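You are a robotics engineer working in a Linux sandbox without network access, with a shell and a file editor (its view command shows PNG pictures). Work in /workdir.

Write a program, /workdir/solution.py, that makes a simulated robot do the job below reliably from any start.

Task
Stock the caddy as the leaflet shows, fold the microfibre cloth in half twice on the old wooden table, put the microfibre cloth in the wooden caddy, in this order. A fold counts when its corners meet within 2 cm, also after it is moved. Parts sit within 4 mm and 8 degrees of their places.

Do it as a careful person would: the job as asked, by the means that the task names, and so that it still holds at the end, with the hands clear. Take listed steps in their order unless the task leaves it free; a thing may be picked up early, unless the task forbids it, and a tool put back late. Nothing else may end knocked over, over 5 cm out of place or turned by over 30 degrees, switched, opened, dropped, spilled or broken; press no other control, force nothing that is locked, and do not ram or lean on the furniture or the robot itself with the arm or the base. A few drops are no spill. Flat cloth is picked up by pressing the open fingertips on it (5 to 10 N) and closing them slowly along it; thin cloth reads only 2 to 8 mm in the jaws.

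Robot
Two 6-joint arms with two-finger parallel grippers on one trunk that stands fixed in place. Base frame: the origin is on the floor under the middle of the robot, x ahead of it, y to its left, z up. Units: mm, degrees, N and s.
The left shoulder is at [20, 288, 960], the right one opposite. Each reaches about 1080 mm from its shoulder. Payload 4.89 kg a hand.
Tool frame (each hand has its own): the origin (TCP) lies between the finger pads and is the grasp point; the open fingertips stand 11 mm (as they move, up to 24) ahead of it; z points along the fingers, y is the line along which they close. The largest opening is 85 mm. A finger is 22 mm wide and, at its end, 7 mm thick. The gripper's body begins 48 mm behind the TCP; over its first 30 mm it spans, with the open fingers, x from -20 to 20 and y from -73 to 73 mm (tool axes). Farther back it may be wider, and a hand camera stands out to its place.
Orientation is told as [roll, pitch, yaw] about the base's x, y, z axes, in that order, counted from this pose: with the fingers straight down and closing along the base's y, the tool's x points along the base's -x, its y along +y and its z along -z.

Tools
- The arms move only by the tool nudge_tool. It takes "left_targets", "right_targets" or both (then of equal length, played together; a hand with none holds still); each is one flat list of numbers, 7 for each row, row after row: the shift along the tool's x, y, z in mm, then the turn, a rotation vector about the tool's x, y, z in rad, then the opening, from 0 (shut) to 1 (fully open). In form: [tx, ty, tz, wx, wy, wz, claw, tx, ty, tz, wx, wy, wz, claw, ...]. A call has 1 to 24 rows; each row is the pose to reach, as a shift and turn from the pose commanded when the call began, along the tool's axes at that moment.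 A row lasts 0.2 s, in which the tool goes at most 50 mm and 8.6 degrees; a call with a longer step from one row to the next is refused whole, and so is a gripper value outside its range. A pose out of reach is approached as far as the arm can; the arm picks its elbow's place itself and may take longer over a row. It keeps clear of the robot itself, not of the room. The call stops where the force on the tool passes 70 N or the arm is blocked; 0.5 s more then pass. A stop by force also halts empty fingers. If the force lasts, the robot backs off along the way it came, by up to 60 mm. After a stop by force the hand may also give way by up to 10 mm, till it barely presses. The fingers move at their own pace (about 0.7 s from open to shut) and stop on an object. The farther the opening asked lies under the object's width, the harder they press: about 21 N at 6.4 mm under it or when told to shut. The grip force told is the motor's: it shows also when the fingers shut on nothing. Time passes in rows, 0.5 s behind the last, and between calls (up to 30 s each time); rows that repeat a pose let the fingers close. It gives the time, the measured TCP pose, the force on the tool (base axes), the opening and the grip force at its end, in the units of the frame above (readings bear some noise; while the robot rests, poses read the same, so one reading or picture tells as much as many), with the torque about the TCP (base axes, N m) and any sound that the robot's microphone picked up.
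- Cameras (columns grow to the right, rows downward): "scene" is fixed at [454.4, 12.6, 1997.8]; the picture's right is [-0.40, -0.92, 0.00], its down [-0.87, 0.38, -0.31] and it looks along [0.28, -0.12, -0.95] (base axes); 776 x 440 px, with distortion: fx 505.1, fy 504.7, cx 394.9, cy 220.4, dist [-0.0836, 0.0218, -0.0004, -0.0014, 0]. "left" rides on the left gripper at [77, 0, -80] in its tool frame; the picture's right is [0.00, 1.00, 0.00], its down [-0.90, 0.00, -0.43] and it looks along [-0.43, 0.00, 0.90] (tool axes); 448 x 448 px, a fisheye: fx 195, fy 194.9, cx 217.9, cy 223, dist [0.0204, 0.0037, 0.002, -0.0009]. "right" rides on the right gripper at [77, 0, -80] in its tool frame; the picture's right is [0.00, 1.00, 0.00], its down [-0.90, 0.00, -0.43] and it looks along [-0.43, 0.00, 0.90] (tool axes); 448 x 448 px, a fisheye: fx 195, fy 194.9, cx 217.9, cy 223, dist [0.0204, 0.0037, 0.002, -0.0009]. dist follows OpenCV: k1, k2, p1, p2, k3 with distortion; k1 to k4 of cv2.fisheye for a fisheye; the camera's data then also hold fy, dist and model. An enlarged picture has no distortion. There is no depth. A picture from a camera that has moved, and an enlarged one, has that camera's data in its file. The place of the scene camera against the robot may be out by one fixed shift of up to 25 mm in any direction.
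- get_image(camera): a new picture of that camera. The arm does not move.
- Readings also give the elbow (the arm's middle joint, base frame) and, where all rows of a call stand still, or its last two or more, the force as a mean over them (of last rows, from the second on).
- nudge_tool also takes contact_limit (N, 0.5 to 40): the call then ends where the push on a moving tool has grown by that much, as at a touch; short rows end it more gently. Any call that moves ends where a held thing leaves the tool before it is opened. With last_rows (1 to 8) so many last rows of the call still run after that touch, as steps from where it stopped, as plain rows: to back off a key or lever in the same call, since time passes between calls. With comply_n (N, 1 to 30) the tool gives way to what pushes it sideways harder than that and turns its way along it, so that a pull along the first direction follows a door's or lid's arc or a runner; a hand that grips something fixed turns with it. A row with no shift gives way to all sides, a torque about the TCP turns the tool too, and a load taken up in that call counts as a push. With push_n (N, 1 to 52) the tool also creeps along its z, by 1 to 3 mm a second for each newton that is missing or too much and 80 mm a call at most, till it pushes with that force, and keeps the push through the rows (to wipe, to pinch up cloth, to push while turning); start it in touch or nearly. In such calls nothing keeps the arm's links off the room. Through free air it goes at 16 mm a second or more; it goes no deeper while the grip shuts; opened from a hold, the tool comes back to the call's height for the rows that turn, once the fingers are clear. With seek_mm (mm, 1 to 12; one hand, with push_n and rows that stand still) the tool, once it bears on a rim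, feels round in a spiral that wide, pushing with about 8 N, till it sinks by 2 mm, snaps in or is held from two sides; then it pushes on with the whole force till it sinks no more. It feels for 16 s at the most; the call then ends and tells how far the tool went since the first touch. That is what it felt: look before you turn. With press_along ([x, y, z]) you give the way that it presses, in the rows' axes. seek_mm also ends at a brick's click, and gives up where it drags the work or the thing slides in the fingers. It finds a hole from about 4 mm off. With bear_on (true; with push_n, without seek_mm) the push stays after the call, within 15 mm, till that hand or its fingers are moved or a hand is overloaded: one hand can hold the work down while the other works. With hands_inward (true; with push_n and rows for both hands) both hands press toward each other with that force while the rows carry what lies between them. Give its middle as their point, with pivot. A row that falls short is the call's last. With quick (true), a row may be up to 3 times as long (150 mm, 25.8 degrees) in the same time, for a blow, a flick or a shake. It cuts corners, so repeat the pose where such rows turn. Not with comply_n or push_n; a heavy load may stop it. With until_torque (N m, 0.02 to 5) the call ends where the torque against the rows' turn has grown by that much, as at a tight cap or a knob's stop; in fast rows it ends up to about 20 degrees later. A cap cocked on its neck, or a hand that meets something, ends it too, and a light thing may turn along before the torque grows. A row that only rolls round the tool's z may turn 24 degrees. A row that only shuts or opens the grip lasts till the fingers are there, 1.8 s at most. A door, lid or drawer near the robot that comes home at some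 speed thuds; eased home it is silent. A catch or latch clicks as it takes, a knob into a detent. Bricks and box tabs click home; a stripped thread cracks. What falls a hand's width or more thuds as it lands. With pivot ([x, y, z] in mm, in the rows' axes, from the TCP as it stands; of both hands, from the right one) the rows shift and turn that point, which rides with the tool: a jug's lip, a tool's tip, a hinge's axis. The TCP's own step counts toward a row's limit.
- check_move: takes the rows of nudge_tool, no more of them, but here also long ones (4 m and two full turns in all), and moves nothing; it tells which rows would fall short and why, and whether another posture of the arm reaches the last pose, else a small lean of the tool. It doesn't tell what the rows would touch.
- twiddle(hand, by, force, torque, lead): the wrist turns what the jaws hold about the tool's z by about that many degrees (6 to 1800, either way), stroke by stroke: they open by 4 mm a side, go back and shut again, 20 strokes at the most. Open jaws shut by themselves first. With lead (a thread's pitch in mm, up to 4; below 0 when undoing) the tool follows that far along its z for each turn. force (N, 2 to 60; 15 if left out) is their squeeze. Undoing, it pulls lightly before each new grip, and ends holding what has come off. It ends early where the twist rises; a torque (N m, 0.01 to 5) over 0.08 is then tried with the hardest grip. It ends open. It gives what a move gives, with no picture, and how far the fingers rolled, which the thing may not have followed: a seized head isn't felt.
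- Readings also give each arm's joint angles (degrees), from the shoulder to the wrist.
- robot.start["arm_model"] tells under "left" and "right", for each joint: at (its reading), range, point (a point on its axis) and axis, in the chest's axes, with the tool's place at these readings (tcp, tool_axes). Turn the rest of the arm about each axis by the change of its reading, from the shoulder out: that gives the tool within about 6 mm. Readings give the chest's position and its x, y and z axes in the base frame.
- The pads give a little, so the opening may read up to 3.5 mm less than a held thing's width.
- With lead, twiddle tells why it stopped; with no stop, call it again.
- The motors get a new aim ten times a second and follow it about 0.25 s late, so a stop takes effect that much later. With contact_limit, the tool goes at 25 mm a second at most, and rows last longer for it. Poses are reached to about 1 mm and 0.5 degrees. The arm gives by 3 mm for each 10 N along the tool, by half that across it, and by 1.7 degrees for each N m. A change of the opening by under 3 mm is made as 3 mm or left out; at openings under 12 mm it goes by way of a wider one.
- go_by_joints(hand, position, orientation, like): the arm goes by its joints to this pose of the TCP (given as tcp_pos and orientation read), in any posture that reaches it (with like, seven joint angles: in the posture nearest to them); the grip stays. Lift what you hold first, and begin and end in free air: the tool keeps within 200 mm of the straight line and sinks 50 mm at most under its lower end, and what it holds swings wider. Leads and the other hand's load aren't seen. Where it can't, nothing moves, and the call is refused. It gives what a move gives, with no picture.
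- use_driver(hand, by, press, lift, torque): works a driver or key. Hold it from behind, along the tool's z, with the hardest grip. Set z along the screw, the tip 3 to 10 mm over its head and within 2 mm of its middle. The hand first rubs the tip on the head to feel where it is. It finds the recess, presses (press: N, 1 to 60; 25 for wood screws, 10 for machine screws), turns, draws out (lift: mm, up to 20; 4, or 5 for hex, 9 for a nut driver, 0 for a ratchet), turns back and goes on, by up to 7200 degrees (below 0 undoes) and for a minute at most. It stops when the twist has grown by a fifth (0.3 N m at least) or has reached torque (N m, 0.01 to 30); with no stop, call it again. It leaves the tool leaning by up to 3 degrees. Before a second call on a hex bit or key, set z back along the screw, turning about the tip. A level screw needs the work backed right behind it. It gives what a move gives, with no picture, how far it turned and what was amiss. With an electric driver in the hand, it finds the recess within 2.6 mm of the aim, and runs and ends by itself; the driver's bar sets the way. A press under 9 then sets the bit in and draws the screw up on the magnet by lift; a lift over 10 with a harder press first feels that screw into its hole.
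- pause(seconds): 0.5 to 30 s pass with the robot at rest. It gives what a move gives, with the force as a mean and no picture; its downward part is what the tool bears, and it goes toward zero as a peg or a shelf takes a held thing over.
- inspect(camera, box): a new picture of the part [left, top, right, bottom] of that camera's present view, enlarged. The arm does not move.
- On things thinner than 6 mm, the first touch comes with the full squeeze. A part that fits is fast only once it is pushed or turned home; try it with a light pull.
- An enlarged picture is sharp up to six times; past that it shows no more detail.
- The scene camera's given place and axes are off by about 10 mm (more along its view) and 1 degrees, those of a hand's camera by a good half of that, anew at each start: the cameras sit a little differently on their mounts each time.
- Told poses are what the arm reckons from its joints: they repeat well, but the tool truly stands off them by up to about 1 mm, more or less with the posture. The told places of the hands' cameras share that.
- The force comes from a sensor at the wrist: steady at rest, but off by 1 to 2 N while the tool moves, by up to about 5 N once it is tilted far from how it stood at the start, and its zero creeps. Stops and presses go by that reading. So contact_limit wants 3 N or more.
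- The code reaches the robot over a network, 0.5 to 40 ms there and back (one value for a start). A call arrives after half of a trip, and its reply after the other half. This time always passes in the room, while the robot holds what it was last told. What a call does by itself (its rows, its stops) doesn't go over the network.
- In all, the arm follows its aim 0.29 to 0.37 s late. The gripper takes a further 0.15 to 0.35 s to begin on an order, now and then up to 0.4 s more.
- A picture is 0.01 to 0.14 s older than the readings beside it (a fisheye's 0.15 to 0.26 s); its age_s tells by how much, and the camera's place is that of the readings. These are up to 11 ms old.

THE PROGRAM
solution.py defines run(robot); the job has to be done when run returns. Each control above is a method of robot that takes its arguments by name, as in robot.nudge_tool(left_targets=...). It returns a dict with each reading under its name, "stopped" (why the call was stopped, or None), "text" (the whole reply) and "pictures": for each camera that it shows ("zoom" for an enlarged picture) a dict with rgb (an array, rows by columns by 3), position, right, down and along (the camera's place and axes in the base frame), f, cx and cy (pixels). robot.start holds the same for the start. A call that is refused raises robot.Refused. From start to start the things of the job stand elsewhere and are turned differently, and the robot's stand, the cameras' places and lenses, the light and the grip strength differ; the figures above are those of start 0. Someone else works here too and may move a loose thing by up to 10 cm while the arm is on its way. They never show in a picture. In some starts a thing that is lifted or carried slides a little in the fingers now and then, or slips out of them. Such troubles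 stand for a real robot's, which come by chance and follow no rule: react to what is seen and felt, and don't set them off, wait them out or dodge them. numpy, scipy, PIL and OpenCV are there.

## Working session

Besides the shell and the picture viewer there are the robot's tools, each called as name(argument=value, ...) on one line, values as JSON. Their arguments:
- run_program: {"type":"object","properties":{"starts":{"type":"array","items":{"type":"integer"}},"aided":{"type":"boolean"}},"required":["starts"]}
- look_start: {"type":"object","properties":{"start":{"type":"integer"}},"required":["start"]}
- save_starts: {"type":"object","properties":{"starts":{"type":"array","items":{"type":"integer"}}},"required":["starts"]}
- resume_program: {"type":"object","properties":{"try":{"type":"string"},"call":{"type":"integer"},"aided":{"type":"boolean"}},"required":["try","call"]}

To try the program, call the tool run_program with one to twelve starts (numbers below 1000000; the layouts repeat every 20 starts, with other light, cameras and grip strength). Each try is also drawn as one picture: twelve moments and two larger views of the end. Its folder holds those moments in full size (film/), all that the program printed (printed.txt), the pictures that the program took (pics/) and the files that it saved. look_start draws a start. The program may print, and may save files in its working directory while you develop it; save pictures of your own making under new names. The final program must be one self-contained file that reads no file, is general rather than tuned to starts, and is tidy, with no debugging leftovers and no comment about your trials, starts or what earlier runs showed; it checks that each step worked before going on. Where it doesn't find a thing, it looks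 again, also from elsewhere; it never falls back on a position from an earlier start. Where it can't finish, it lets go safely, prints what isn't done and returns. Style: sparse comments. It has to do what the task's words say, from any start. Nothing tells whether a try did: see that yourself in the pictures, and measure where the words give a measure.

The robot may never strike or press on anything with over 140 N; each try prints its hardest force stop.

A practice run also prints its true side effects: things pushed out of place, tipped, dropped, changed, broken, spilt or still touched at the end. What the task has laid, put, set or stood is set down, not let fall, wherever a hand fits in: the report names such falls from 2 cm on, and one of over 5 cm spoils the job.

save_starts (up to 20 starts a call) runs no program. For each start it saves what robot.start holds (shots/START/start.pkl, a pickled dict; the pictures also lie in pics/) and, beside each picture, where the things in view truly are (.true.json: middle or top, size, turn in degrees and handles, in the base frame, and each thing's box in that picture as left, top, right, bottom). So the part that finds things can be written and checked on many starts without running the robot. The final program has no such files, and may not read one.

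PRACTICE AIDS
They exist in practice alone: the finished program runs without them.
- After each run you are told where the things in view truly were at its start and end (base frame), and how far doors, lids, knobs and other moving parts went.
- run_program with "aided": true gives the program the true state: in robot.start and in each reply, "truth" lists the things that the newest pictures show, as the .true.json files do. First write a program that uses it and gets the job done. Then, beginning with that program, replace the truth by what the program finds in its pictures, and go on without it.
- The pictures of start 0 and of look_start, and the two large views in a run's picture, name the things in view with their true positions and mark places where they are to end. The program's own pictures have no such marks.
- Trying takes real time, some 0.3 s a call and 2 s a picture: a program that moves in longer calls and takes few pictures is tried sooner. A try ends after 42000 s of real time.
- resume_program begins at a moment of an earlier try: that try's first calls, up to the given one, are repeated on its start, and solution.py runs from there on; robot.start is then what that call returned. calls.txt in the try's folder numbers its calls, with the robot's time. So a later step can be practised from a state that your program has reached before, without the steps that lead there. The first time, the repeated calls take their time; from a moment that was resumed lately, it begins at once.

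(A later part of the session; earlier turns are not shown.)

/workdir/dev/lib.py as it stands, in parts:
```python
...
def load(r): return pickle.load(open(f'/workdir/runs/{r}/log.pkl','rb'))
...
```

```bash
cd /workdir; for s in 2 19 24 25 27 37; do echo "== $s"; grep  "RETRY\|STOP\|TRUTH moved wood\|heard\|seek\|reach" runs/019_start$s/notes.txt | cut -c1-130; done;  cat runs/019_start*/notes.txt | grep " held 0" | python -c "
import sys,re,numpy as np
for l in sys.stdin:
    v=np.array(re.findall(r'\[([^\]]*)\]',l)[0].split(),float)
    if np.abs(v).max()>3: print(l.strip()[:140])"; grep -B8 -A6 "TRUTH moved wood" runs/019_start24/notes.txt | cut -c1-170 | head -30; grep -B8 seek runs/019_start27/notes.txt | cut -c1-140
```

```text
== 2
== 19
 54   123 RETRY grease tub it is not where it was
 75   175 RETRY cleaner can it does not keep still
125   275 RETRY oil bottle it is not where it was
== 24
 63   143 RETRY grease tub the grip missed
114   247    TRUTH moved wooden caddy [690.0, -135.0, 765.0] [650.0, -106.0, 765.0] 0
116   252    TRUTH moved wooden caddy [650.0, -106.0, 765.0] [628.0, -72.0, 765.0] 0
== 25
 57   134 RETRY grease tub it is not where it was
104   230 RETRY oil bottle it is not where it was
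== 27
 93   222    TRUTH moved wooden caddy [748.0, -131.0, 765.0] [751.0, -135.0, 765.0] 0
 93   222 seek [ 2.5 -5.5  1.3] [6.8, 1.4, 7.1]
== 37
159   341 held 0.74 [0.4 0.2 6. ] [-0.1  0.   0. ] [ 754.3 -188.4  847. ] tilt 0.20 err [-1.7  0.6  2. ] 0
163   351 held 0.79 [-1.5 -1.4  3.8] [-0.7 -0.   0. ] [788. -80. 850.] tilt 0.70 err [-0. -1. -1.] 0
26    67 held 0.79 [-1.  -0.1 21.2] [ 0. -0.  0.] [ 625.5 -469.8  780.1] tilt 0.30 err [ 0.5  1.2 -0.9] 0
118   252 held 0.70 [-0.5  0.6 23.5] [-0.4  0.5  0. ] [ 662.3 -168.4  825.8] tilt 0.90 err [-1.7  0.6 -0.2] 2
147   321 held 0.72 [-0.1 -0.7 21. ] [-0.8  0.2  0. ] [746.6 -66.3 832.5] tilt 0.90 err [ 0.6  0.7 -0.5] 1
66   156 held 0.70 [ 2.2 -0.5 -4.8] [-0.5  0.2  0.4] [ 887.6 -132.7  858. ] tilt 0.80 err [-0.4 -1.7  3. ] 0
102   225 held 0.73 [-0.1  0.9 19.7] [-1.4 -1.6  0. ] [ 757.1 -172.6  834.8] tilt 1.70 err [ 1.1 -0.6  3.8] 1
155   332 held 0.71 [ 0.4 -1.3 -3.6] [-0.4 -0.5  0. ] [ 716.9 -154.2  832.9] tilt 0.80 err [ 0.9 -2.2  2.9] 1
107   231 caddy 0.79 [ 688.7 -134.2    2.9  778.4] err [-1.3  0.8 -0.1]
107   231 locate oil bottle 1 15 0.44 [ 760.8 -207.1  831. ] tilt 0.00 err [-2.2 -0.1 24. ] 0
107   231 plan 3.69 (1, 0)
110   235 caddy 0.80 [ 689.6 -133.5    2.9  778.4] err [-0.4  1.5 -0.1]
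110   235 locate oil bottle 1 15 0.43 [ 761.2 -206.8  831. ] tilt 0.00 err [-1.8  0.2 24. ] 0
110   235 locate brush 1 130 0.31 [ 704.  -286.5  803.5] tilt 0.00 err [-1.   1.5  0.5] 0
113   242 grip 29.60 38.70 [0.2, -0.5, 0.0]
113   242 travel 8 19 [[762, -207, 866], [717, -199, 864], [669, -159, 842], [625, -137, 842], [625, -137, 842]]
114   247    TRUTH moved wooden caddy [690.0, -135.0, 765.0] [650.0, -106.0, 765.0] 0
114   247    TRUTH moved orange screw jar [813.0, -187.0, 786.0] [759.0, -184.0, 786.0] 0
114   247    TRUTH moved green grease tub [810.0, -71.0, 782.0] [781.0, -70.0, 782.0] 0
114   247    TRUTH moved yellow oil bottle [762.0, -207.0, 807.0] [704.0, -193.0, 807.0] 2
115   247 caddy 0.72 [ 649.2 -105.7   -9.9  778.4] err [-0.8  0.3  0.1]
115   247 travel 8 16 [[703, -193, 866], [657, -165, 864], [609, -117, 842], [585, -94, 842]]
116   252    TRUTH moved wooden caddy [650.0, -106.0, 765.0] [628.0, -72.0, 765.0] 0
116   252    TRUTH moved orange screw jar [759.0, -184.0, 786.0] [718.0, -170.0, 786.0] 0
116   252    TRUTH moved green grease tub [781.0, -70.0, 782.0] [764.0, -64.0, 782.0] 0
117   252 caddy 0.76 [626.2 -71.1 -21.8 778.4] err [-1.8  0.9  0.2]
118   252 held 0.70 [-0.5  0.6 23.5] [-0.4  0.5  0. ] [ 662.3 -168.4  825.8] tilt 0.90 err [-1.7  0.6 -0.2] 2
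118   252 travel 8 17 [[663, -169, 923], [642, -125, 889], [594, -77, 865], [566, -48, 865]]
120   265 caddy 0.86 [626.5 -71.7 -21.6 778.4] err [-1.5  0.3  0.4]
 87   193 held 0.74 [ 1.5 -0.  -2.7] [-3.5  0.2  1.7] [ 819.9 -306.5  831. ] tilt 3.70 err [2.9 0.5 2. ] 0
 87   193 travel 8 14 [[814, -308, 835], [804, -260, 861], [808, -216, 862], [812, -207, 862]]
 89   200 caddy 0.87 [ 748.6 -130.7    1.3  780.5] err [0.6 0.3 0.3]
 90   200 held 0.79 [-0.   0.1 -0. ] [ 0.1 -0.  -0.1] [ 818.8 -205.2  850.7] tilt 0.20 err [1.8 0.8 1.7] 4
 92   204 lower 22.79 [0.9, -2.5, -1.7]
 93   222    TRUTH moved wooden caddy [748.0, -131.0, 765.0] [751.0, -135.0, 765.0] 0
 93   222    TRUTH moved orange screw jar [869.0, -186.0, 786.0] [872.0, -191.0, 786.0] 0
 93   222    TRUTH moved green grease tub [869.0, -70.0, 782.0] [873.0, -75.0, 782.0] 0
 93   222 seek [ 2.5 -5.5  1.3] [6.8, 1.4, 7.1]
```

```bash
cd /workdir && python - <<'E'
import pickle,cv2,numpy as np
L,T=pickle.load(open('runs/019_start24/log.pkl','rb'))
import glob
f=sorted(glob.glob('runs/019_start24/film/*'))
a=cv2.imread(f[-1]); print(f[-3:],a.shape)
b=cv2.resize(L[-1]['pic']['rgb'][...,::-1],(a.shape[0],a.shape[0]))
cv2.imwrite('pics/m.png',np.hstack([a,b]))
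E
```

```text
['runs/019_start24/film/09_282s.png', 'runs/019_start24/film/10_330s.png', 'runs/019_start24/film/11_387s.png'] (400, 640, 3)
```

View /workdir/pics/m.png

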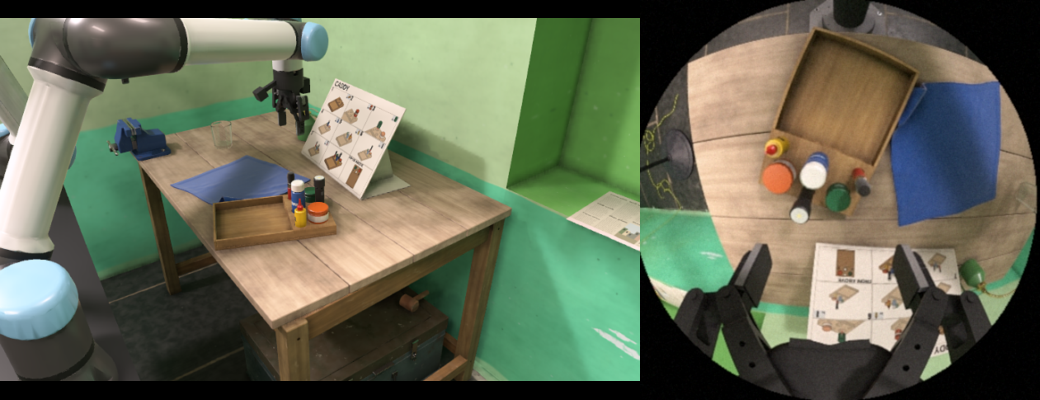

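```bash
cd /workdir && wc -l dev/*.py *.py 2>/dev/null; ls; cat dev/mk.sh
```

```text
    89 dev/base.py
    95 dev/bench.py
    89 dev/body.py
    31 dev/cam.py
    71 dev/cl.py
    56 dev/dbg.py
    37 dev/e1.py
    18 dev/e10.py
    11 dev/e11.py
    29 dev/e2.py
    27 dev/e3.py
    13 dev/e4.py
    29 dev/e5.py
     6 dev/e6.py
    10 dev/e7.py
    52 dev/e8.py
    70 dev/e9.py
     4 dev/ed.py
   141 dev/geo.py
    14 dev/grid.py
    89 dev/head.py
   209 dev/items.py
    23 dev/lib.py
    11 dev/logm.py
    20 dev/mont.py
   109 dev/scene.py
   229 dev/see.py
    41 dev/spy.py
   247 dev/stock.py
     9 dev/t_held.py
    16 dev/t_held2.py
    12 dev/t_leaf.py
    35 dev/t_plan.py
    24 dev/t_plan2.py
  1260 solution.py
  3226 total
dev
pics
runs
shots
solution.py
start0
#!/bin/bash
cd /workdir/dev; for f in "$@"; do cat $f.py; done > ../solution.py; cd ..; python -m pyflakes solution.py 2>/dev/null | head; python -c "import solution"
```

```bash
cd /workdir; cat dev/head.py dev/geo.py
```

```text
"""Stock the caddy as its leaflet shows, fold the cloth in half twice and lay it in the caddy."""
from collections import namedtuple

import cv2
import numpy as np
from scipy.ndimage import gaussian_filter1d, maximum_filter
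from scipy.optimize import least_squares
from scipy.sparse import coo_matrix
from scipy.sparse.csgraph import dijkstra
from scipy.spatial.distance import cdist
from scipy.spatial.transform import Rotation as Rot

HANDS = ('left', 'right')
BASES = {'left': np.array([60.0, 420.0, 960.0]), 'right': np.array([60.0, -420.0, 960.0])}
UP = np.array([0.0, 0.0, 1.0])
TABLE = 750.0
RIM, FLOOR = TABLE + 30, TABLE + 6
LIFT = 20.0
ABOVE_ALL = TABLE + 140

# In the leaflet's order. hole: x, y, radius in the caddy's frame (x toward the holes).
# parts: stacked cylinders (from, to, radius, colour). hold: height and width where it is gripped.
Kind = namedtuple('Kind', 'name hole hold parts')
KINDS = [
    Kind('screw jar', (120, -58, 28), (44, 56),
         ((1.5, 27.5, 27, 'orange'), (27.5, 49, 27.2, 'any'), (49, 52, 26, 'orange'), (52, 59, 28, 'orange'),
          (59, 61, 26.5, 'orange'))),
    Kind('grease tub', (122, 58, 24), (40, 48),
         ((1.5, 44, 23, 'green'), (44, 50, 24, 'green'), (50, 52, 22.5, 'green'))),
    Kind('cleaner can', (76, 0, 20), (76, 38),
         ((1.5, 87, 19, 'blue'), (87, 90, 17, 'blue'), (90, 109, 18, 'white'), (109, 112, 15.6, 'white'))),
    Kind('oil bottle', (69, -76, 16), (52, 30),
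         ((1.5, 68, 15, 'yellow'), (68, 79.5, 7.7, 'red'), (79.5, 90, 3.6, 'red'), (90, 102, 1.8, 'red'))),
    Kind('torch', (138, 1, 14), (99, 31),
         ((1.5, 94, 13, 'black'), (94, 116, 15.5, 'black'), (116, 117.5, 13, 'white'))),
    Kind('brush', (69, 76, 12), (51, 22),
         ((1.5, 61, 11, 'red'), (61, 75.5, 10.3, 'any'), (75.5, 87, 10.5, 'grey'), (87, 96, 11.5, 'grey'),
          (96, 107, 8.7, 'grey'))),
]
# Hue rises from the first figure to the second and falls from the third to the fourth; then saturation's rise.
HUES = {'red': (-20, -8, 12, 17, (0.3, 0.5)), 'orange': (8, 13, 23, 28, (0.2, 0.45)),
        'yellow': (34, 39, 54, 64, (0.52, 0.66)), 'green': (70, 100, 165, 185, (0.08, 0.2)),
        'blue': (192, 206, 235, 255, (0.14, 0.3))}


class Failed(Exception):
    """The job can't go on."""


class Retry(Exception):
    """This attempt at a step came to nothing."""


def unit(v):
    v = np.asarray(v, float)
    return v / np.maximum(np.linalg.norm(v, axis=-1, keepdims=True), 1e-9)


def at(p, z):
    return np.array([p[0], p[1], z], float)


def turn(deg, axis=UP):
    return Rot.from_rotvec(unit(axis) * np.radians(deg)).as_matrix()


def tool(yaw=0.0, pitch=0.0, roll=0.0):
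    return Rot.from_euler('xyz', [roll, pitch, yaw], degrees=True).as_matrix() @ np.diag([-1.0, 1.0, -1.0])


def rotvec(R):
    return Rot.from_matrix(R).as_rotvec()


def heading(v):
    return float(np.degrees(np.arctan2(v[1], v[0])))


def ramp(x, a, b):
    return np.clip((x - a) / (b - a), 0, 1)


def grid(*axes):
    return np.stack(np.meshgrid(*axes, indexing='ij'), -1).astype(float)


def ring(n):
    a = np.linspace(0, 2 * np.pi, n, endpoint=False)
    return np.c_[np.cos(a), np.sin(a), np.zeros(n)]


def tips(width):
    """How far the fingertips stand ahead of the TCP."""
    return float(np.interp(width, [0, 21, 42, 64, 85], [24, 24, 22.1, 17.7, 10.7]))


def hand_boxes(width):
    """Fingers, links, body, wrist and camera as boxes in the tool's frame."""
    w, t = width / 2, tips(width)
    return np.array([[[-12, w, t - 38], [12, w + 8, t]],
                     [[-12, -w - 8, t - 38], [12, -w, t]],
                     [[-20, w + 1, -48], [20, w + 29, t - 36]],
                     [[-20, -w - 29, -48], [20, -w - 1, t - 36]],
                     [[-20, -73, -78], [20, 73, -48]],
                     [[-38, -65, -110], [38, 65, -78]],
                     [[-54, -45, -290], [45, 45, -78]],
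                     [[38, -26, -120], [102, 26, -58]]], float)


def underhang(R, width):
    """How far the hand reaches below the TCP."""
    boxes = hand_boxes(width)
    return -np.minimum(boxes[:, 0] * R[2], boxes[:, 1] * R[2]).sum(1).min()


def wrist(hand, p, R):
    """The two joints behind the hand, the link that leads on from them and the normal of the arm's plane."""
    side = 1 if hand == 'left' else -1
    w = p - 242 * R[:, 2] - BASES[hand]
    a = np.arctan2(w[..., 1], w[..., 0]) + side * np.arcsin(134 / np.maximum(np.hypot(w[..., 0], w[..., 1]), 134))
    across = np.stack([-np.sin(a), np.cos(a), 0 * a], -1)
    link = unit(np.cross(R[:, 2], across))
    return BASES[hand] + w - 100 * link + np.array([0 * across, 134 * side * across]), link, across


def posture(hand, p, R):
    """The arm's spare reach, its wrist roll and its wrist bend (degrees) at a pose of the TCP."""
    joints, link, across = wrist(hand, p, R)
    arm = joints[1] - BASES[hand]
    spare = np.minimum(817 - np.linalg.norm(arm, axis=-1), (arm * np.cross(across, UP)).sum(-1) - 130)
    return spare, np.degrees(np.arctan2(link @ R[:, 1], -link @ R[:, 0])), np.degrees(np.arccos(across @ R[:, 2]))


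def reachable(hand, p, R, spare=6):
    left, roll, bend = posture(hand, p, R)
    return (left > spare) & (np.abs(roll) < 164 + 8 * (spare < 4)) & (np.abs(bend - 90) < 62 + 4 * (spare < 4))


def clearance(p, R, width, points):
    """Least distance, up to 40, of the right hand and wrist from the points and from just under the table's top."""
    joints = wrist('right', p, R)[0]
    least = min(40.0, p[2] - underhang(R, width) - TABLE + 8, joints[:, 2].min() - 62 - TABLE,
                cdist(joints, points).min() - 62)
    q = (points - p) @ R
    q = q[(np.abs(q[:, 0] - 24) < 120) & (np.abs(q[:, 1]) < 115) & (q[:, 2] < 65)]
    boxes = hand_boxes(width)
    d = np.abs(q[:, None] - boxes.mean(1)) - (boxes[:, 1] - boxes[:, 0]) / 2
    return (np.linalg.norm(np.maximum(d, 0), axis=2) + np.minimum(d.max(2), 0)).min(initial=least)


def way(hand, p0, R0, p1, R1):
    """A straight move that turns about the upright the way the wrist allows: pose(t), length, angle."""
    q = Rot.from_matrix(R1 @ R0.T).as_quat()
    twist = (np.degrees(2 * np.arctan2(q[2], q[3])) + 180) % 360 - 180
    wanted = posture(hand, p0, R0)[1] - posture(hand, p1, R1)[1]
    twist += 360 * np.round((wanted - twist) / 360)
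    lean = rotvec(R0.T @ turn(-twist) @ R1)
    shift = np.asarray(p1, float) - p0

    def pose(t):
        return p0 + t * shift, turn(t * twist) @ R0 @ Rot.from_rotvec(t * lean).as_matrix()

    return pose, np.linalg.norm(shift), abs(twist) + np.degrees(np.linalg.norm(lean))


def hand_cloud(width):
    return np.vstack([grid(*(np.linspace(a, b, int((b - a) / 9) + 2) for a, b in box.T)).reshape(-1, 3)
                      for box in hand_boxes(width)])


def lowest_levels(tops, cell, shape):
    """For each cell of a height map, the least height of the shape's origin that keeps it on top."""
    shape = shape[np.argsort(shape[:, 2])]
    offsets, first = np.unique(np.round(shape[:, :2] / cell).astype(int), axis=0, return_index=True)
    pad = np.abs(offsets).max()
    padded, levels = np.pad(tops, pad), np.zeros_like(tops)
    for (i, j), z in zip(offsets + pad, shape[first, 2]):
        np.maximum(levels, padded[i:i + tops.shape[0], j:j + tops.shape[1]] - np.float32(z), out=levels)
    return levels


def cheapest_path(costs, heights, start, end):
    """The indices of the cheapest path through a grid of (turn, x, y); climbing counts as way."""
    index = np.arange(costs.size).reshape(costs.shape)
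    cuts = {-1: (slice(1, None), slice(None, -1)), 0: (slice(None), slice(None)), 1: (slice(None, -1), slice(1, None))}
    weights, rows, columns = [], [], []
    for step in ((1, 0, 0), (0, 1, 0), (0, 0, 1), (0, 1, 1), (0, 1, -1)):
        a, b = zip(*(cuts[s] for s in step))
        weight = (costs[a] + costs[b]) * (np.linalg.norm(step) + np.abs(heights[a] - heights[b]))
        for values, part in ((weights, weight), (rows, index[a]), (columns, index[b])):
            values.append(part[np.isfinite(weight)])
    graph = coo_matrix((np.concatenate(weights), (np.concatenate(rows), np.concatenate(columns))), (costs.size,) * 2)
    before = dijkstra(graph.tocsr(), False, index[end], True)[1]
    path = [index[start]]
    while before[path[-1]] >= 0:
        path.append(before[path[-1]])
    return np.unravel_index(path, costs.shape) if path[-1] == index[end] else None


def route(start, end, shape, points, ground, margin, nearest):
    """Poses that take a shape in the right hand from start to above end, low over the ground and round the points."""
    (p0, R0), (p1, R1) = start, end
    pose, _, angle = way('right', p0, R0, p1, R1)
    poses = [pose(t) for t in np.linspace(0, 1, int(angle / 10) + 2)]
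    cell, low, high = max(4, margin / 2), np.minimum(p0, p1), np.maximum(p0, p1)
    cells = grid(*(np.arange(a - 300, b + 300, cell) for a, b in zip(low[:2], high[:2])), [0])[:, :, 0]

    def index(P):
        return tuple(np.clip(np.round((P - cells[0, 0])[..., :2] / cell), 0, np.array(cells.shape[:2]) - 1).astype(int).T)

    tops, k = ground(cells).astype('f4'), 2 * int(margin / cell) + 1
    under = cv2.erode(tops, np.ones((7, 7), 'u1'))
    np.maximum.at(tops, index(points), points[:, 2])
    tops = cv2.dilate(tops, cv2.getStructuringElement(cv2.MORPH_ELLIPSE, (k, k)))
    allowed = ((cells >= [min(low[0] - cell, max(nearest, low[0] - 150)), low[1] - 15, 0]) & (cells <= high + 120)).all(-1)
    levels, costs = np.zeros((2, len(poses), *tops.shape), 'f4')
    ball = 62 * unit(grid(np.arange(-8, 9), np.arange(-8, 9), [-4]).reshape(-1, 3))
    for i, (p, R) in enumerate(poses):
        joints = [joint - p + ball for joint in wrist('right', p, R)[0]]
        levels[i] = lowest_levels(tops, cell, np.vstack([shape @ R.T, *joints])) + LIFT
        bottom = levels[i] + (shape @ R[2]).min()
        ok = allowed & (bottom < ABOVE_ALL + 25)
        ok[ok] = reachable('right', cells[ok] + np.outer(levels[i][ok], UP), R, 2)
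        costs[i] = np.where(ok, 1 + (bottom - under) / 6, np.inf)
    path = cheapest_path(costs, levels / cell, (0, *index(p0)), (len(poses) - 1, *index(p1)))
    if path is None:
        return None
    places = np.vstack([p0, cells[path[1:]][1:-1], p1])
    heights = maximum_filter(levels[path], 5, mode='nearest')
    return [(at(places[i], heights[i]), poses[path[0][i]][1]) for i in [*range(0, len(heights) - 1, 2), -1]]
```

```bash
cd /workdir && cat dev/items.py dev/body.py dev/bench.py
```

```text
SIDEWAYS = grid(np.arange(-8, 9, 2), np.arange(-8, 9, 2), [0]).reshape(-1, 3)
STANDING, FREE = np.array([9, 9, 0, 0, 0]), np.array([5, 5, 5, 6, 6])


def upright(axis):
    """A frame whose z is the axis."""
    x = unit(np.cross([0.0, 1.0, 0.0] if abs(axis[1]) < 0.8 else UP, axis))
    return np.c_[x, np.cross(axis, x), axis]


class Thing:
    """One of the round items, by the middle of its foot and its axis."""

    def __init__(self, kind, foot, axis=UP):
        self.kind, self.foot, self.axis = kind, np.array(foot, float), unit(axis)
        self.frame = upright(self.axis)
        self.length = kind.parts[-1][1]
        self.radius = max(part[2] for part in kind.parts)
        self.middle = self.foot + self.axis * self.length / 2
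        self.stands = self.axis[2] > 0.96

    def moved(self, p, R):
        return Thing(self.kind, p + R @ self.foot, R @ self.axis)

    def cloud(self):
        P = [[0, 0, z] + r * ring(int(r) + 6) for a, b, r, _ in self.kind.parts
             for z in np.linspace(a, b, int((b - a) / 9) + 2)]
        P += [[0, 0, z] + r * ring(int(r) + 1) for z in (0, self.length) for r in (0, self.kind.parts[-1][2] / 2)]
        return self.foot + np.vstack(P) @ self.frame.T

    def blocks(self, eye, P, grow=0.0, reach=1.0):
        """Which lines of sight from the eye to the points pass through it."""
        o, d = (eye - self.foot) @ self.frame, (P - eye) @ self.frame
        dz = np.where(np.abs(d[..., 2]) < 1e-6, 1e-6, d[..., 2])
        closest = -(d[..., :2] @ o[:2]) / np.maximum((d[..., :2] ** 2).sum(-1), 1e-9)
        hit = np.zeros(P.shape[:-1], bool)
        for a, b, r, _ in self.kind.parts:
            ta, tb = (a - grow - o[2]) / dz, (b + grow - o[2]) / dz
            lo, hi = np.maximum(np.minimum(ta, tb), 0), np.minimum(np.maximum(ta, tb), reach)
            t = np.clip(closest, lo, hi)[..., None]
            hit |= (lo < hi) & (np.linalg.norm(o[:2] + t * d[..., :2], axis=-1) < r + grow)
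        return hit

    def outline(self, view, things=()):
        """Points and tangents, in its own frame, of its contour and of the borders between its colours."""
        eye = (view.eye - self.foot) @ self.frame
        P, T, border = [], [], []
        parts = self.kind.parts
        for i, (a, b, r, colour) in enumerate(parts):
            n = ring(int(3 * r) + 4)
            for z, other in ((a, parts[max(i - 1, 0)][3]), (b, colour)):
                P.append([0, 0, z] + r * n)
                T.append(np.cross(UP, n))
                border += [other != colour] * len(n)
            if np.hypot(*eye[:2]) > r + 1:
                angle = np.degrees(np.arccos(r / np.hypot(*eye[:2])))
                count = max(0, int((b - a) / 2.5))
                for side in (-1, 1):
                    edge = r * turn(heading(eye) + side * angle)[:, 0]
                    P.append(edge + np.linspace(a, b, count + 2)[1:-1, None] * UP)
                    T.append(np.tile(UP, (count, 1)))
                    border += [False] * count
        P, T = np.vstack(P), np.vstack(T)
        W = self.foot + P @ self.frame.T
        ok = np.where(border, ~self.blocks(view.eye, W, -0.1), ~self.blocks(view.eye, W, -0.1, 9.0))
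        ok &= view.sees(W, things)
        return P[ok], T[ok]

    def skin(self):
        """Points, normals, areas and colours of its surface, in its own frame."""
        P, N, area, colours = [], [], [], []
        parts = self.kind.parts
        for a, b, r, colour in parts:
            count = int((b - a) / 10) + 1
            for z in np.linspace(a, b, 2 * count + 1)[1::2]:
                P.append([0, 0, z] + 0.9 * r * ring(8))
                N.append(ring(8))
                area += [(b - a) / count * r * np.pi / 4] * 8
                colours += [colour] * 8
        for (_, _, r, colour), z, side in ((parts[0], 0, -1), (parts[-1], self.length, 1)):
            P.append([0, 0, z] + 0.75 * r * ring(8))
            N.append(np.tile(side * UP, (8, 1)))
            area += [r * r * np.pi / 8] * 8
            colours += [colour] * 8
        return np.vstack(P), np.vstack(N), np.array(area), colours


def fit_thing(view, thing, slack, things=(), reaches=(3, 2, 1.2)):
    """Refines a thing's pose from its edges. slack: how far it may shift and tilt along its own axes."""
    def place(q):
        q = q * slack
        return thing.foot + thing.frame @ q[:3], thing.frame @ Rot.from_rotvec([q[3] / 60, q[4] / 60, 0]).as_matrix()

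    def outline(q):
        o, R = place(q)
        now = Thing(thing.kind, o, R[:, 2])
        return [v @ now.frame.T @ R for v in now.outline(view, things)]

    o, R = place(track(view, np.zeros(5), outline, place, reaches, lambda q: np.repeat(0.4 * q, 12)))
    return Thing(thing.kind, o, R[:, 2])


def colour_match(views, kind, feet, axis, things=()):
    """How well the pictures' colours fit the item at each of these feet, from 0 to 1."""
    model = Thing(kind, np.zeros(3), axis)
    P, N, area, colours = model.skin()
    level = np.round(2 * P[:, 2] / model.length).astype(int)
    P, N, ends, colours = P @ model.frame.T, N @ model.frame.T, N[:, 2] != 0, np.array(colours)
    spine = feet[:, None] + np.outer([0.1, 0.5, 0.9], axis) * model.length
    groups = [(name, end, (colours == name) & (ends == end)) for name in set(colours) - {'any'} for end in (False, True)]
    hits, shown, weights = np.zeros((3, len(groups), len(feet)))
    around, count = np.zeros((2, len(feet)))
    for view in views:
        line = view.eye - spine[:, 1]
        size = (view.f[0] / np.linalg.norm(line, axis=1)) ** 2
        seen, line = view.sees(spine, things), unit(line)
        weight = np.maximum(line @ N.T - 0.25, 0) * area * size[:, None]
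        for i, (name, end, group) in enumerate(groups):
            w = weight[:, group] * seen[:, level[group]]
            glare = 0.25 * (end and name in HUES)
            hits[i] += (w * np.maximum(view.shows(name, feet[:, None] + P[group]), glare)).sum(1)
            shown[i] += w.sum(1)
            weights[i] += weight[:, group].sum(1) + 0.03 * (not end) * area[group].sum() * size
        side = unit(np.cross(axis, line) + 1e-6)[:, None] * (model.radius + 7)
        out = view.shows(kind.parts[0][3], np.concatenate([spine + side, spine - side], 1))
        around += (out * np.tile(seen, 2)).mean(1)
        count += seen.mean(1)
    share = np.sqrt(weights) / np.maximum(np.sqrt(weights).sum(0), 1e-6)
    match = np.exp((share * np.log(0.02 + (hits + 0.01 * weights) / (shown + 0.05 * weights + 1e-6))).sum(0))
    return match * (1 - 0.6 * around / np.maximum(count, 1e-6)) * ramp(count, 0.3, 0.9)


def edge_match(view, thing, things=()):
    P, T = thing.outline(view, things)
    return view.support(thing.foot + P @ thing.frame.T, T @ thing.frame.T).mean() if len(P) > 15 else 0.0


def settle(views, thing, shifts, things):
    """Tries small shifts of a guess against colours and edges: rating, thing and the picture that shows it best."""
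    outlines = [thing.outline(view, things) for view in views]
    i = np.argmax([len(P) * v.f[0] / np.linalg.norm(v.eye - thing.middle) for v, (P, _) in zip(views, outlines)])
    view, (P, T) = views[i], outlines[i]
    if len(P) < 15:
        return 0.0, thing, view
    edges = view.contrast(thing.foot + P @ thing.frame.T, T @ thing.frame.T, shifts)
    rating = edges * np.sqrt(colour_match(views, thing.kind, thing.foot + shifts, thing.axis, things))
    return rating.max(), Thing(thing.kind, thing.foot + shifts[rating.argmax()], thing.axis), view


def best_thing(views, kind, guesses, slack, things=(), shifts=SIDEWAYS, keep=10):
    """The best of the guesses, a list of (feet, axis), fitted to the pictures, and its rating from 0 to 1."""
    ranked = []
    for feet, axis in guesses:
        match = colour_match(views, kind, feet, axis, things) if len(feet) else np.zeros(1)
        for _ in range(8):
            i = match.argmax()
            if match[i] > 0.15:
                ranked.append((match[i], Thing(kind, feet[i], axis)))
                match = match * (np.linalg.norm(feet - feet[i], axis=1) > 14)
    ranked.sort(key=lambda r: -r[0])
    ranked = sorted((settle(views, thing, shifts, things) for _, thing in ranked[:keep]), key=lambda r: -r[0])
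    best = None, 0.0
    for rough, thing, view in ranked[:3]:
        if rough > 0.75 * ranked[0][0]:
            thing = fit_thing(view, thing, slack, things)
            colours = colour_match(views, kind, thing.foot[None], thing.axis, things)[0]
            best = max(best, (thing, colours * edge_match(view, thing, things)), key=lambda b: b[1])
    return best


def fallen(kind, spots, ground):
    """Guesses for an item that lies, leans or stands on its head with its middle over one of the spots."""
    length = kind.parts[-1][1]
    along, radii = np.array([(z - length / 2, r) for a, b, r, _ in kind.parts for z in (a, (a + b) / 2, b)]).T
    guesses = [(spots + length * UP, -UP)] if length < 70 else []
    for yaw, rise in grid(np.arange(0, 360, 15), [-18, 0, 18]).reshape(-1, 2):
        axis = turn(yaw) @ turn(rise, [0, -1, 0])[:, 0]
        under = ground(spots[:, None] + np.outer(along, axis))
        middles = np.c_[spots[:, :2], (under + radii - along * axis[2]).max(1)]
        guesses.append((middles[(rise == 0) | (rise * (under[:, -1] - under[:, 0]) > 0)] - axis * length / 2, axis))
    return guesses


def held_thing(view, held, things):
    """Where the held item lies in the tool's frame now, and a rating: it may have slid or swung in the fingers."""
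    p, R, _ = view.hand
    kind = held.kind
    grip = held.foot - held.axis * (held.foot[2] - 14) / held.axis[2] if held.axis[2] < -0.7 else held.middle
    best = held, 0.0
    for swings, sides in (([-5, -2.5, 0, 2.5, 5], [0]), (np.arange(-40, 41, 5), np.arange(-12, 13, 3))):
        guesses = [held.moved(p, R)]
        for swing in swings:
            S = turn(swing, [0, 1, 0])
            thing = held.moved(grip - S @ grip, S)
            slides = grid(np.arange(kind.hold[0] - held.length - 8, 7), sides).reshape(-1, 2)
            slides = slides @ [thing.axis, np.cross([0, 1, 0], thing.axis)] @ R.T
            guesses.append(settle([view], thing.moved(p, R), slides, things)[:2])
        for thing in guesses[:1] + [g[1] for g in sorted(guesses[1:], key=lambda g: -g[0])[:3]]:
            for slack in ([1, 1, 1, 0, 0], [1, 1, 1, 0.6, 0.6]):
                thing = fit_thing(view, thing, np.array(slack), things, (2, 1.2))
                colours = colour_match([view], kind, thing.foot[None], thing.axis, things)[0]
                now = thing.moved(-p @ R, R.T)
                rating = edge_match(view, thing, things) * np.sqrt(colours)
                best = max(best, (now, rating - min(0.12, 1.2 * np.linalg.norm(now.axis - held.axis))), key=lambda b: b[1])
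        if best[1] > 0.5:
            break
    return best


class Body:
    """The two arms and the right hand's camera."""

    def __init__(self, robot):
        self.robot = robot
        self.read = dict(robot.start)
        self.claw = {h: min(1.0, self.width(h) / 85) for h in HANDS}
        self.fix = np.zeros(6)
        pic, p, R = robot.start['pictures']['right'], self.pos('right'), self.rot('right')
        self.lens = dict(pic, **{k: R.T @ pic[k] for k in ('right', 'down', 'along')},
                         position=R.T @ (pic['position'] - p))

    def pos(self, h):
        return np.array(self.read[h + '_tcp_pos'], float)

    def rot(self, h):
        roll, pitch, yaw = self.read[h + '_orientation']
        return tool(yaw, pitch, roll)

    def width(self, h):
        return self.read[h + '_gripper_width']

    def nudge(self, **args):
        """Returns why the call ended early, or None."""
        reply = self.robot.nudge_tool(**args)
        self.read.update(reply)
        return reply['stopped'] or next((key for key in reply if 'out of reach' in key), None)

    def play(self, paths, **options):
        """paths: for each hand a list of (position, rotation, opening)."""
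        bases = {h: (self.pos(h), self.rot(h)) for h in paths}
        for i in range(0, len(next(iter(paths.values()))), 24):
            args = {}
            for h, path in paths.items():
                (p0, R0), rows = bases[h], path[i:i + 24]
                args[h + '_targets'] = [float(v) for p, R, claw in rows
                                        for v in (*(p - p0) @ R0, *rotvec(R0.T @ R), np.clip(claw, 0, 1))]
                bases[h], self.claw[h] = rows[-1][:2], rows[-1][2]
            stopped = self.nudge(**args, **options)
            if stopped:
                return stopped
        return None

    def go(self, *stops, step=42.0, hold=0, **options):
        """Each stop gives (position, rotation, opening) for the hands that move; what is None or left out stays."""
        paths = {h: [(self.pos(h), self.rot(h), self.claw[h])] for h in stops[0]}
        for stop in stops:
            ways, count = {}, 1
            for h, path in paths.items():
                p, R, claw = (old if new is None else new for old, new in zip(path[-1], (*stop[h], None, None)))
                pose, length, angle = way(h, *path[-1][:2], p, R)
                ways[h] = pose, claw
                count = max(count, int(np.ceil(max(length / step, angle / 7.8))))
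            for h, (pose, claw) in ways.items():
                paths[h] += [(*pose(t), claw) for t in np.arange(1, count + 1) / count]
        return self.play({h: path[1:] + path[-1:] * hold for h, path in paths.items()}, **options)

    def still(self, claws, **options):
        for h, rows in claws.items():
            self.claw[h] = rows[-1]
        return self.nudge(**{h + '_targets': [float(v) for claw in rows for v in (0, 0, 0, 0, 0, 0, claw)]
                             for h, rows in claws.items()}, **options)

    def view_from(self, p, R, width):
        """What the right hand's camera would cover with the hand at this pose."""
        pic = dict(self.lens, **{k: R @ self.lens[k] for k in ('right', 'down', 'along')},
                   position=p + R @ self.lens['position'])
        return View(pic, self.fix, (p, R, width))

    def look(self, points=None):
        """A picture from the right hand, enlarged round the points where the lens allows."""
        hand = self.pos('right'), self.rot('right'), self.width('right')
        if points is not None:
            view = self.view_from(*hand)
            uv = view.project(points)
            middle, half = (uv.min(0) + uv.max(0)) / 2, max(np.ptp(uv, axis=0).max() / 2 + 8, 45)
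            if half < 125 and np.linalg.norm(np.abs(middle - view.c) + half) < 215:
                box = [float(v) for v in (*(middle - half), *(middle + half))]
                return View(self.robot.inspect(camera='right', box=box)['pictures']['zoom'], self.fix, hand)
        return View(self.robot.get_image(camera='right')['pictures']['right'], self.fix, hand)

    def look_from(self, eye, R):
        p = np.array(eye, float) - R @ self.lens['position']
        while not reachable('right', p, R, 15) and p[0] > 450:
            p -= 15 * unit(at(p - BASES['right'], 0))
        self.go({'right': (p, R, 1)}, hold=2)
        return self.look()


class Bench:
    """What stands where on the table, kept up to date from the pictures."""

    def __init__(self, body):
        self.body = body
        self.loose, self.filled = {}, []
        self.caddy = self.leaflet = self.edge = None

    def things(self, but=None):
        return [t for t in [*self.loose.values(), *map(self.caddy.seated, self.filled)] if t.kind is not but]

    def obstacles(self, but=None):
        return np.vstack([self.leaflet] + [t.cloud() for t in self.things(but)])

    def survey(self):
        """Finds the caddy, learns from it how the camera truly sits, and then finds the rest."""
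        body = self.body
        for eye in ((690, -250, 1170), (640, -90, 1170), (760, -300, 1150), (600, -200, 1120)):
            body.fix = np.zeros(6)
            views = [body.look_from(eye, tool())]
            pose, rating = find_caddy(views[0], eye, 300, loose=True)
            if rating < 0.4:
                continue
            for dx, dy, z, yaw, pitch in ((60, -170, 1050, 0, 0), (40, -80, 1070, 80, 0), (-10, -40, 1040, 140, -15),
                                          (40, 60, 1040, -80, 0), (-90, 100, 1110, 10, -25)):
                views.append(body.look_from((pose[0] + dx, pose[1] + dy, z), tool(yaw, pitch)))
            poses = [find_caddy(view, pose, 30, height=pose[3], loose=True)[0] for view in views]
            body.fix, pose, agree = calibrate(views, poses)
            self.caddy = Caddy(pose)
            foot, yaw, seen = find_leaflet([views[0], views[-1]], at(pose, TABLE))
            self.leaflet = leaflet_cloud(foot, yaw)
            self.edge, sharp = find_edge(views, self.caddy)
            note('survey', body.fix / MOUNT, pose, agree, seen, sharp)
            if agree > 0.7 and abs(pose[3] - RIM) < 4 and seen > 0.25 and sharp > 0.35:
                for kind in KINDS:
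                    self.locate(views, kind, at(pose, 0) + [60, -120, 0], 380, 0.2)
                return
        raise Failed('the caddy, the leaflet and the table could not be made out')

    def locate(self, views, kind, near, span, least, stood=True):
        """Looks for an item within span of a point, in any posture, and notes where it is."""
        others, seat = [self.caddy, *self.things(kind)], self.caddy.seated(kind)
        steps = np.arange(-span, span + 1, 5)
        spots = grid(near[0] + steps, near[1] + steps, [0]).reshape(-1, 3)
        spots = spots[spots[:, 0] > self.edge]
        spots[:, 2] = self.caddy.ground(spots)
        marks = spots[:, None] + grid([-12, 0, 12], [-12, 0, 12], [12, 35]).reshape(-1, 3)
        hint = np.mean([(view.shows(kind.parts[0][3], marks) * view.inside(view.project(marks))).max(1)
                        for view in views], 0)
        spots = spots[(hint > 0.3) | (np.linalg.norm(spots[:, :2] - near[:2], axis=1) < 20)]
        thing, rating = best_thing(views, kind, [(spots, UP), (seat.foot[None], UP)], STANDING, others)
        if rating < (least if stood else 0.65):
            guesses = fallen(kind, spots[np.round(spots[:, :2].sum(1) / 5) % 2 == 0], self.caddy.ground)
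            other, better = best_thing(views, kind, guesses, FREE, others, keep=40)
            if better > max(rating + 0.05, 0.33):
                thing, rating = other, better
        note('locate', kind.name, len(views), span, rating, thing=thing)
        if rating < least:
            return False
        self.forget(kind)
        if thing.stands and np.linalg.norm(thing.foot - seat.foot) < 5:
            self.filled.append(kind)
        else:
            self.loose[kind] = thing
        return True

    def forget(self, kind):
        self.loose.pop(kind, None)
        self.filled = [other for other in self.filled if other is not kind]

    def follow_caddy(self, view, held=()):
        """Finds the caddy anew, in case it was moved; tells whether the picture shows it."""
        things = [*self.loose.values(), *held]
        pose, rating = fit_caddy(view, self.caddy.pose, self.filled, [*self.things(), *held])
        if rating < 0.8:
            other = find_caddy(view, pose, 130, self.filled, things, pose[3])[0]
            other, better = fit_caddy(view, other, self.filled, things + [*map(Caddy(other).seated, self.filled)])
            if better > max(rating + 0.12, 0.66):
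                pose, rating = other, better
        note('caddy', rating, caddy=pose)
        if rating > 0.6:
            self.caddy = Caddy(pose)
        return rating > 0.6

    def follow_things(self, view, but=None, held=()):
        """Looks for the loose items near the hand that are no longer where they were."""
        for kind, thing in list(self.loose.items()):
            others = [self.caddy, *self.things(kind), *held]
            spine = thing.foot + np.outer([0.1, 0.5, 0.9], thing.axis) * thing.length
            if kind is not but and np.linalg.norm(thing.middle - view.eye) < 380 and view.sees(spine, others).all():
                match = colour_match([view], kind, thing.foot[None], thing.axis, others)[0]
                if match * edge_match(view, thing, others) < 0.2:
                    self.locate([view], kind, thing.middle, 130, 0.42)
```

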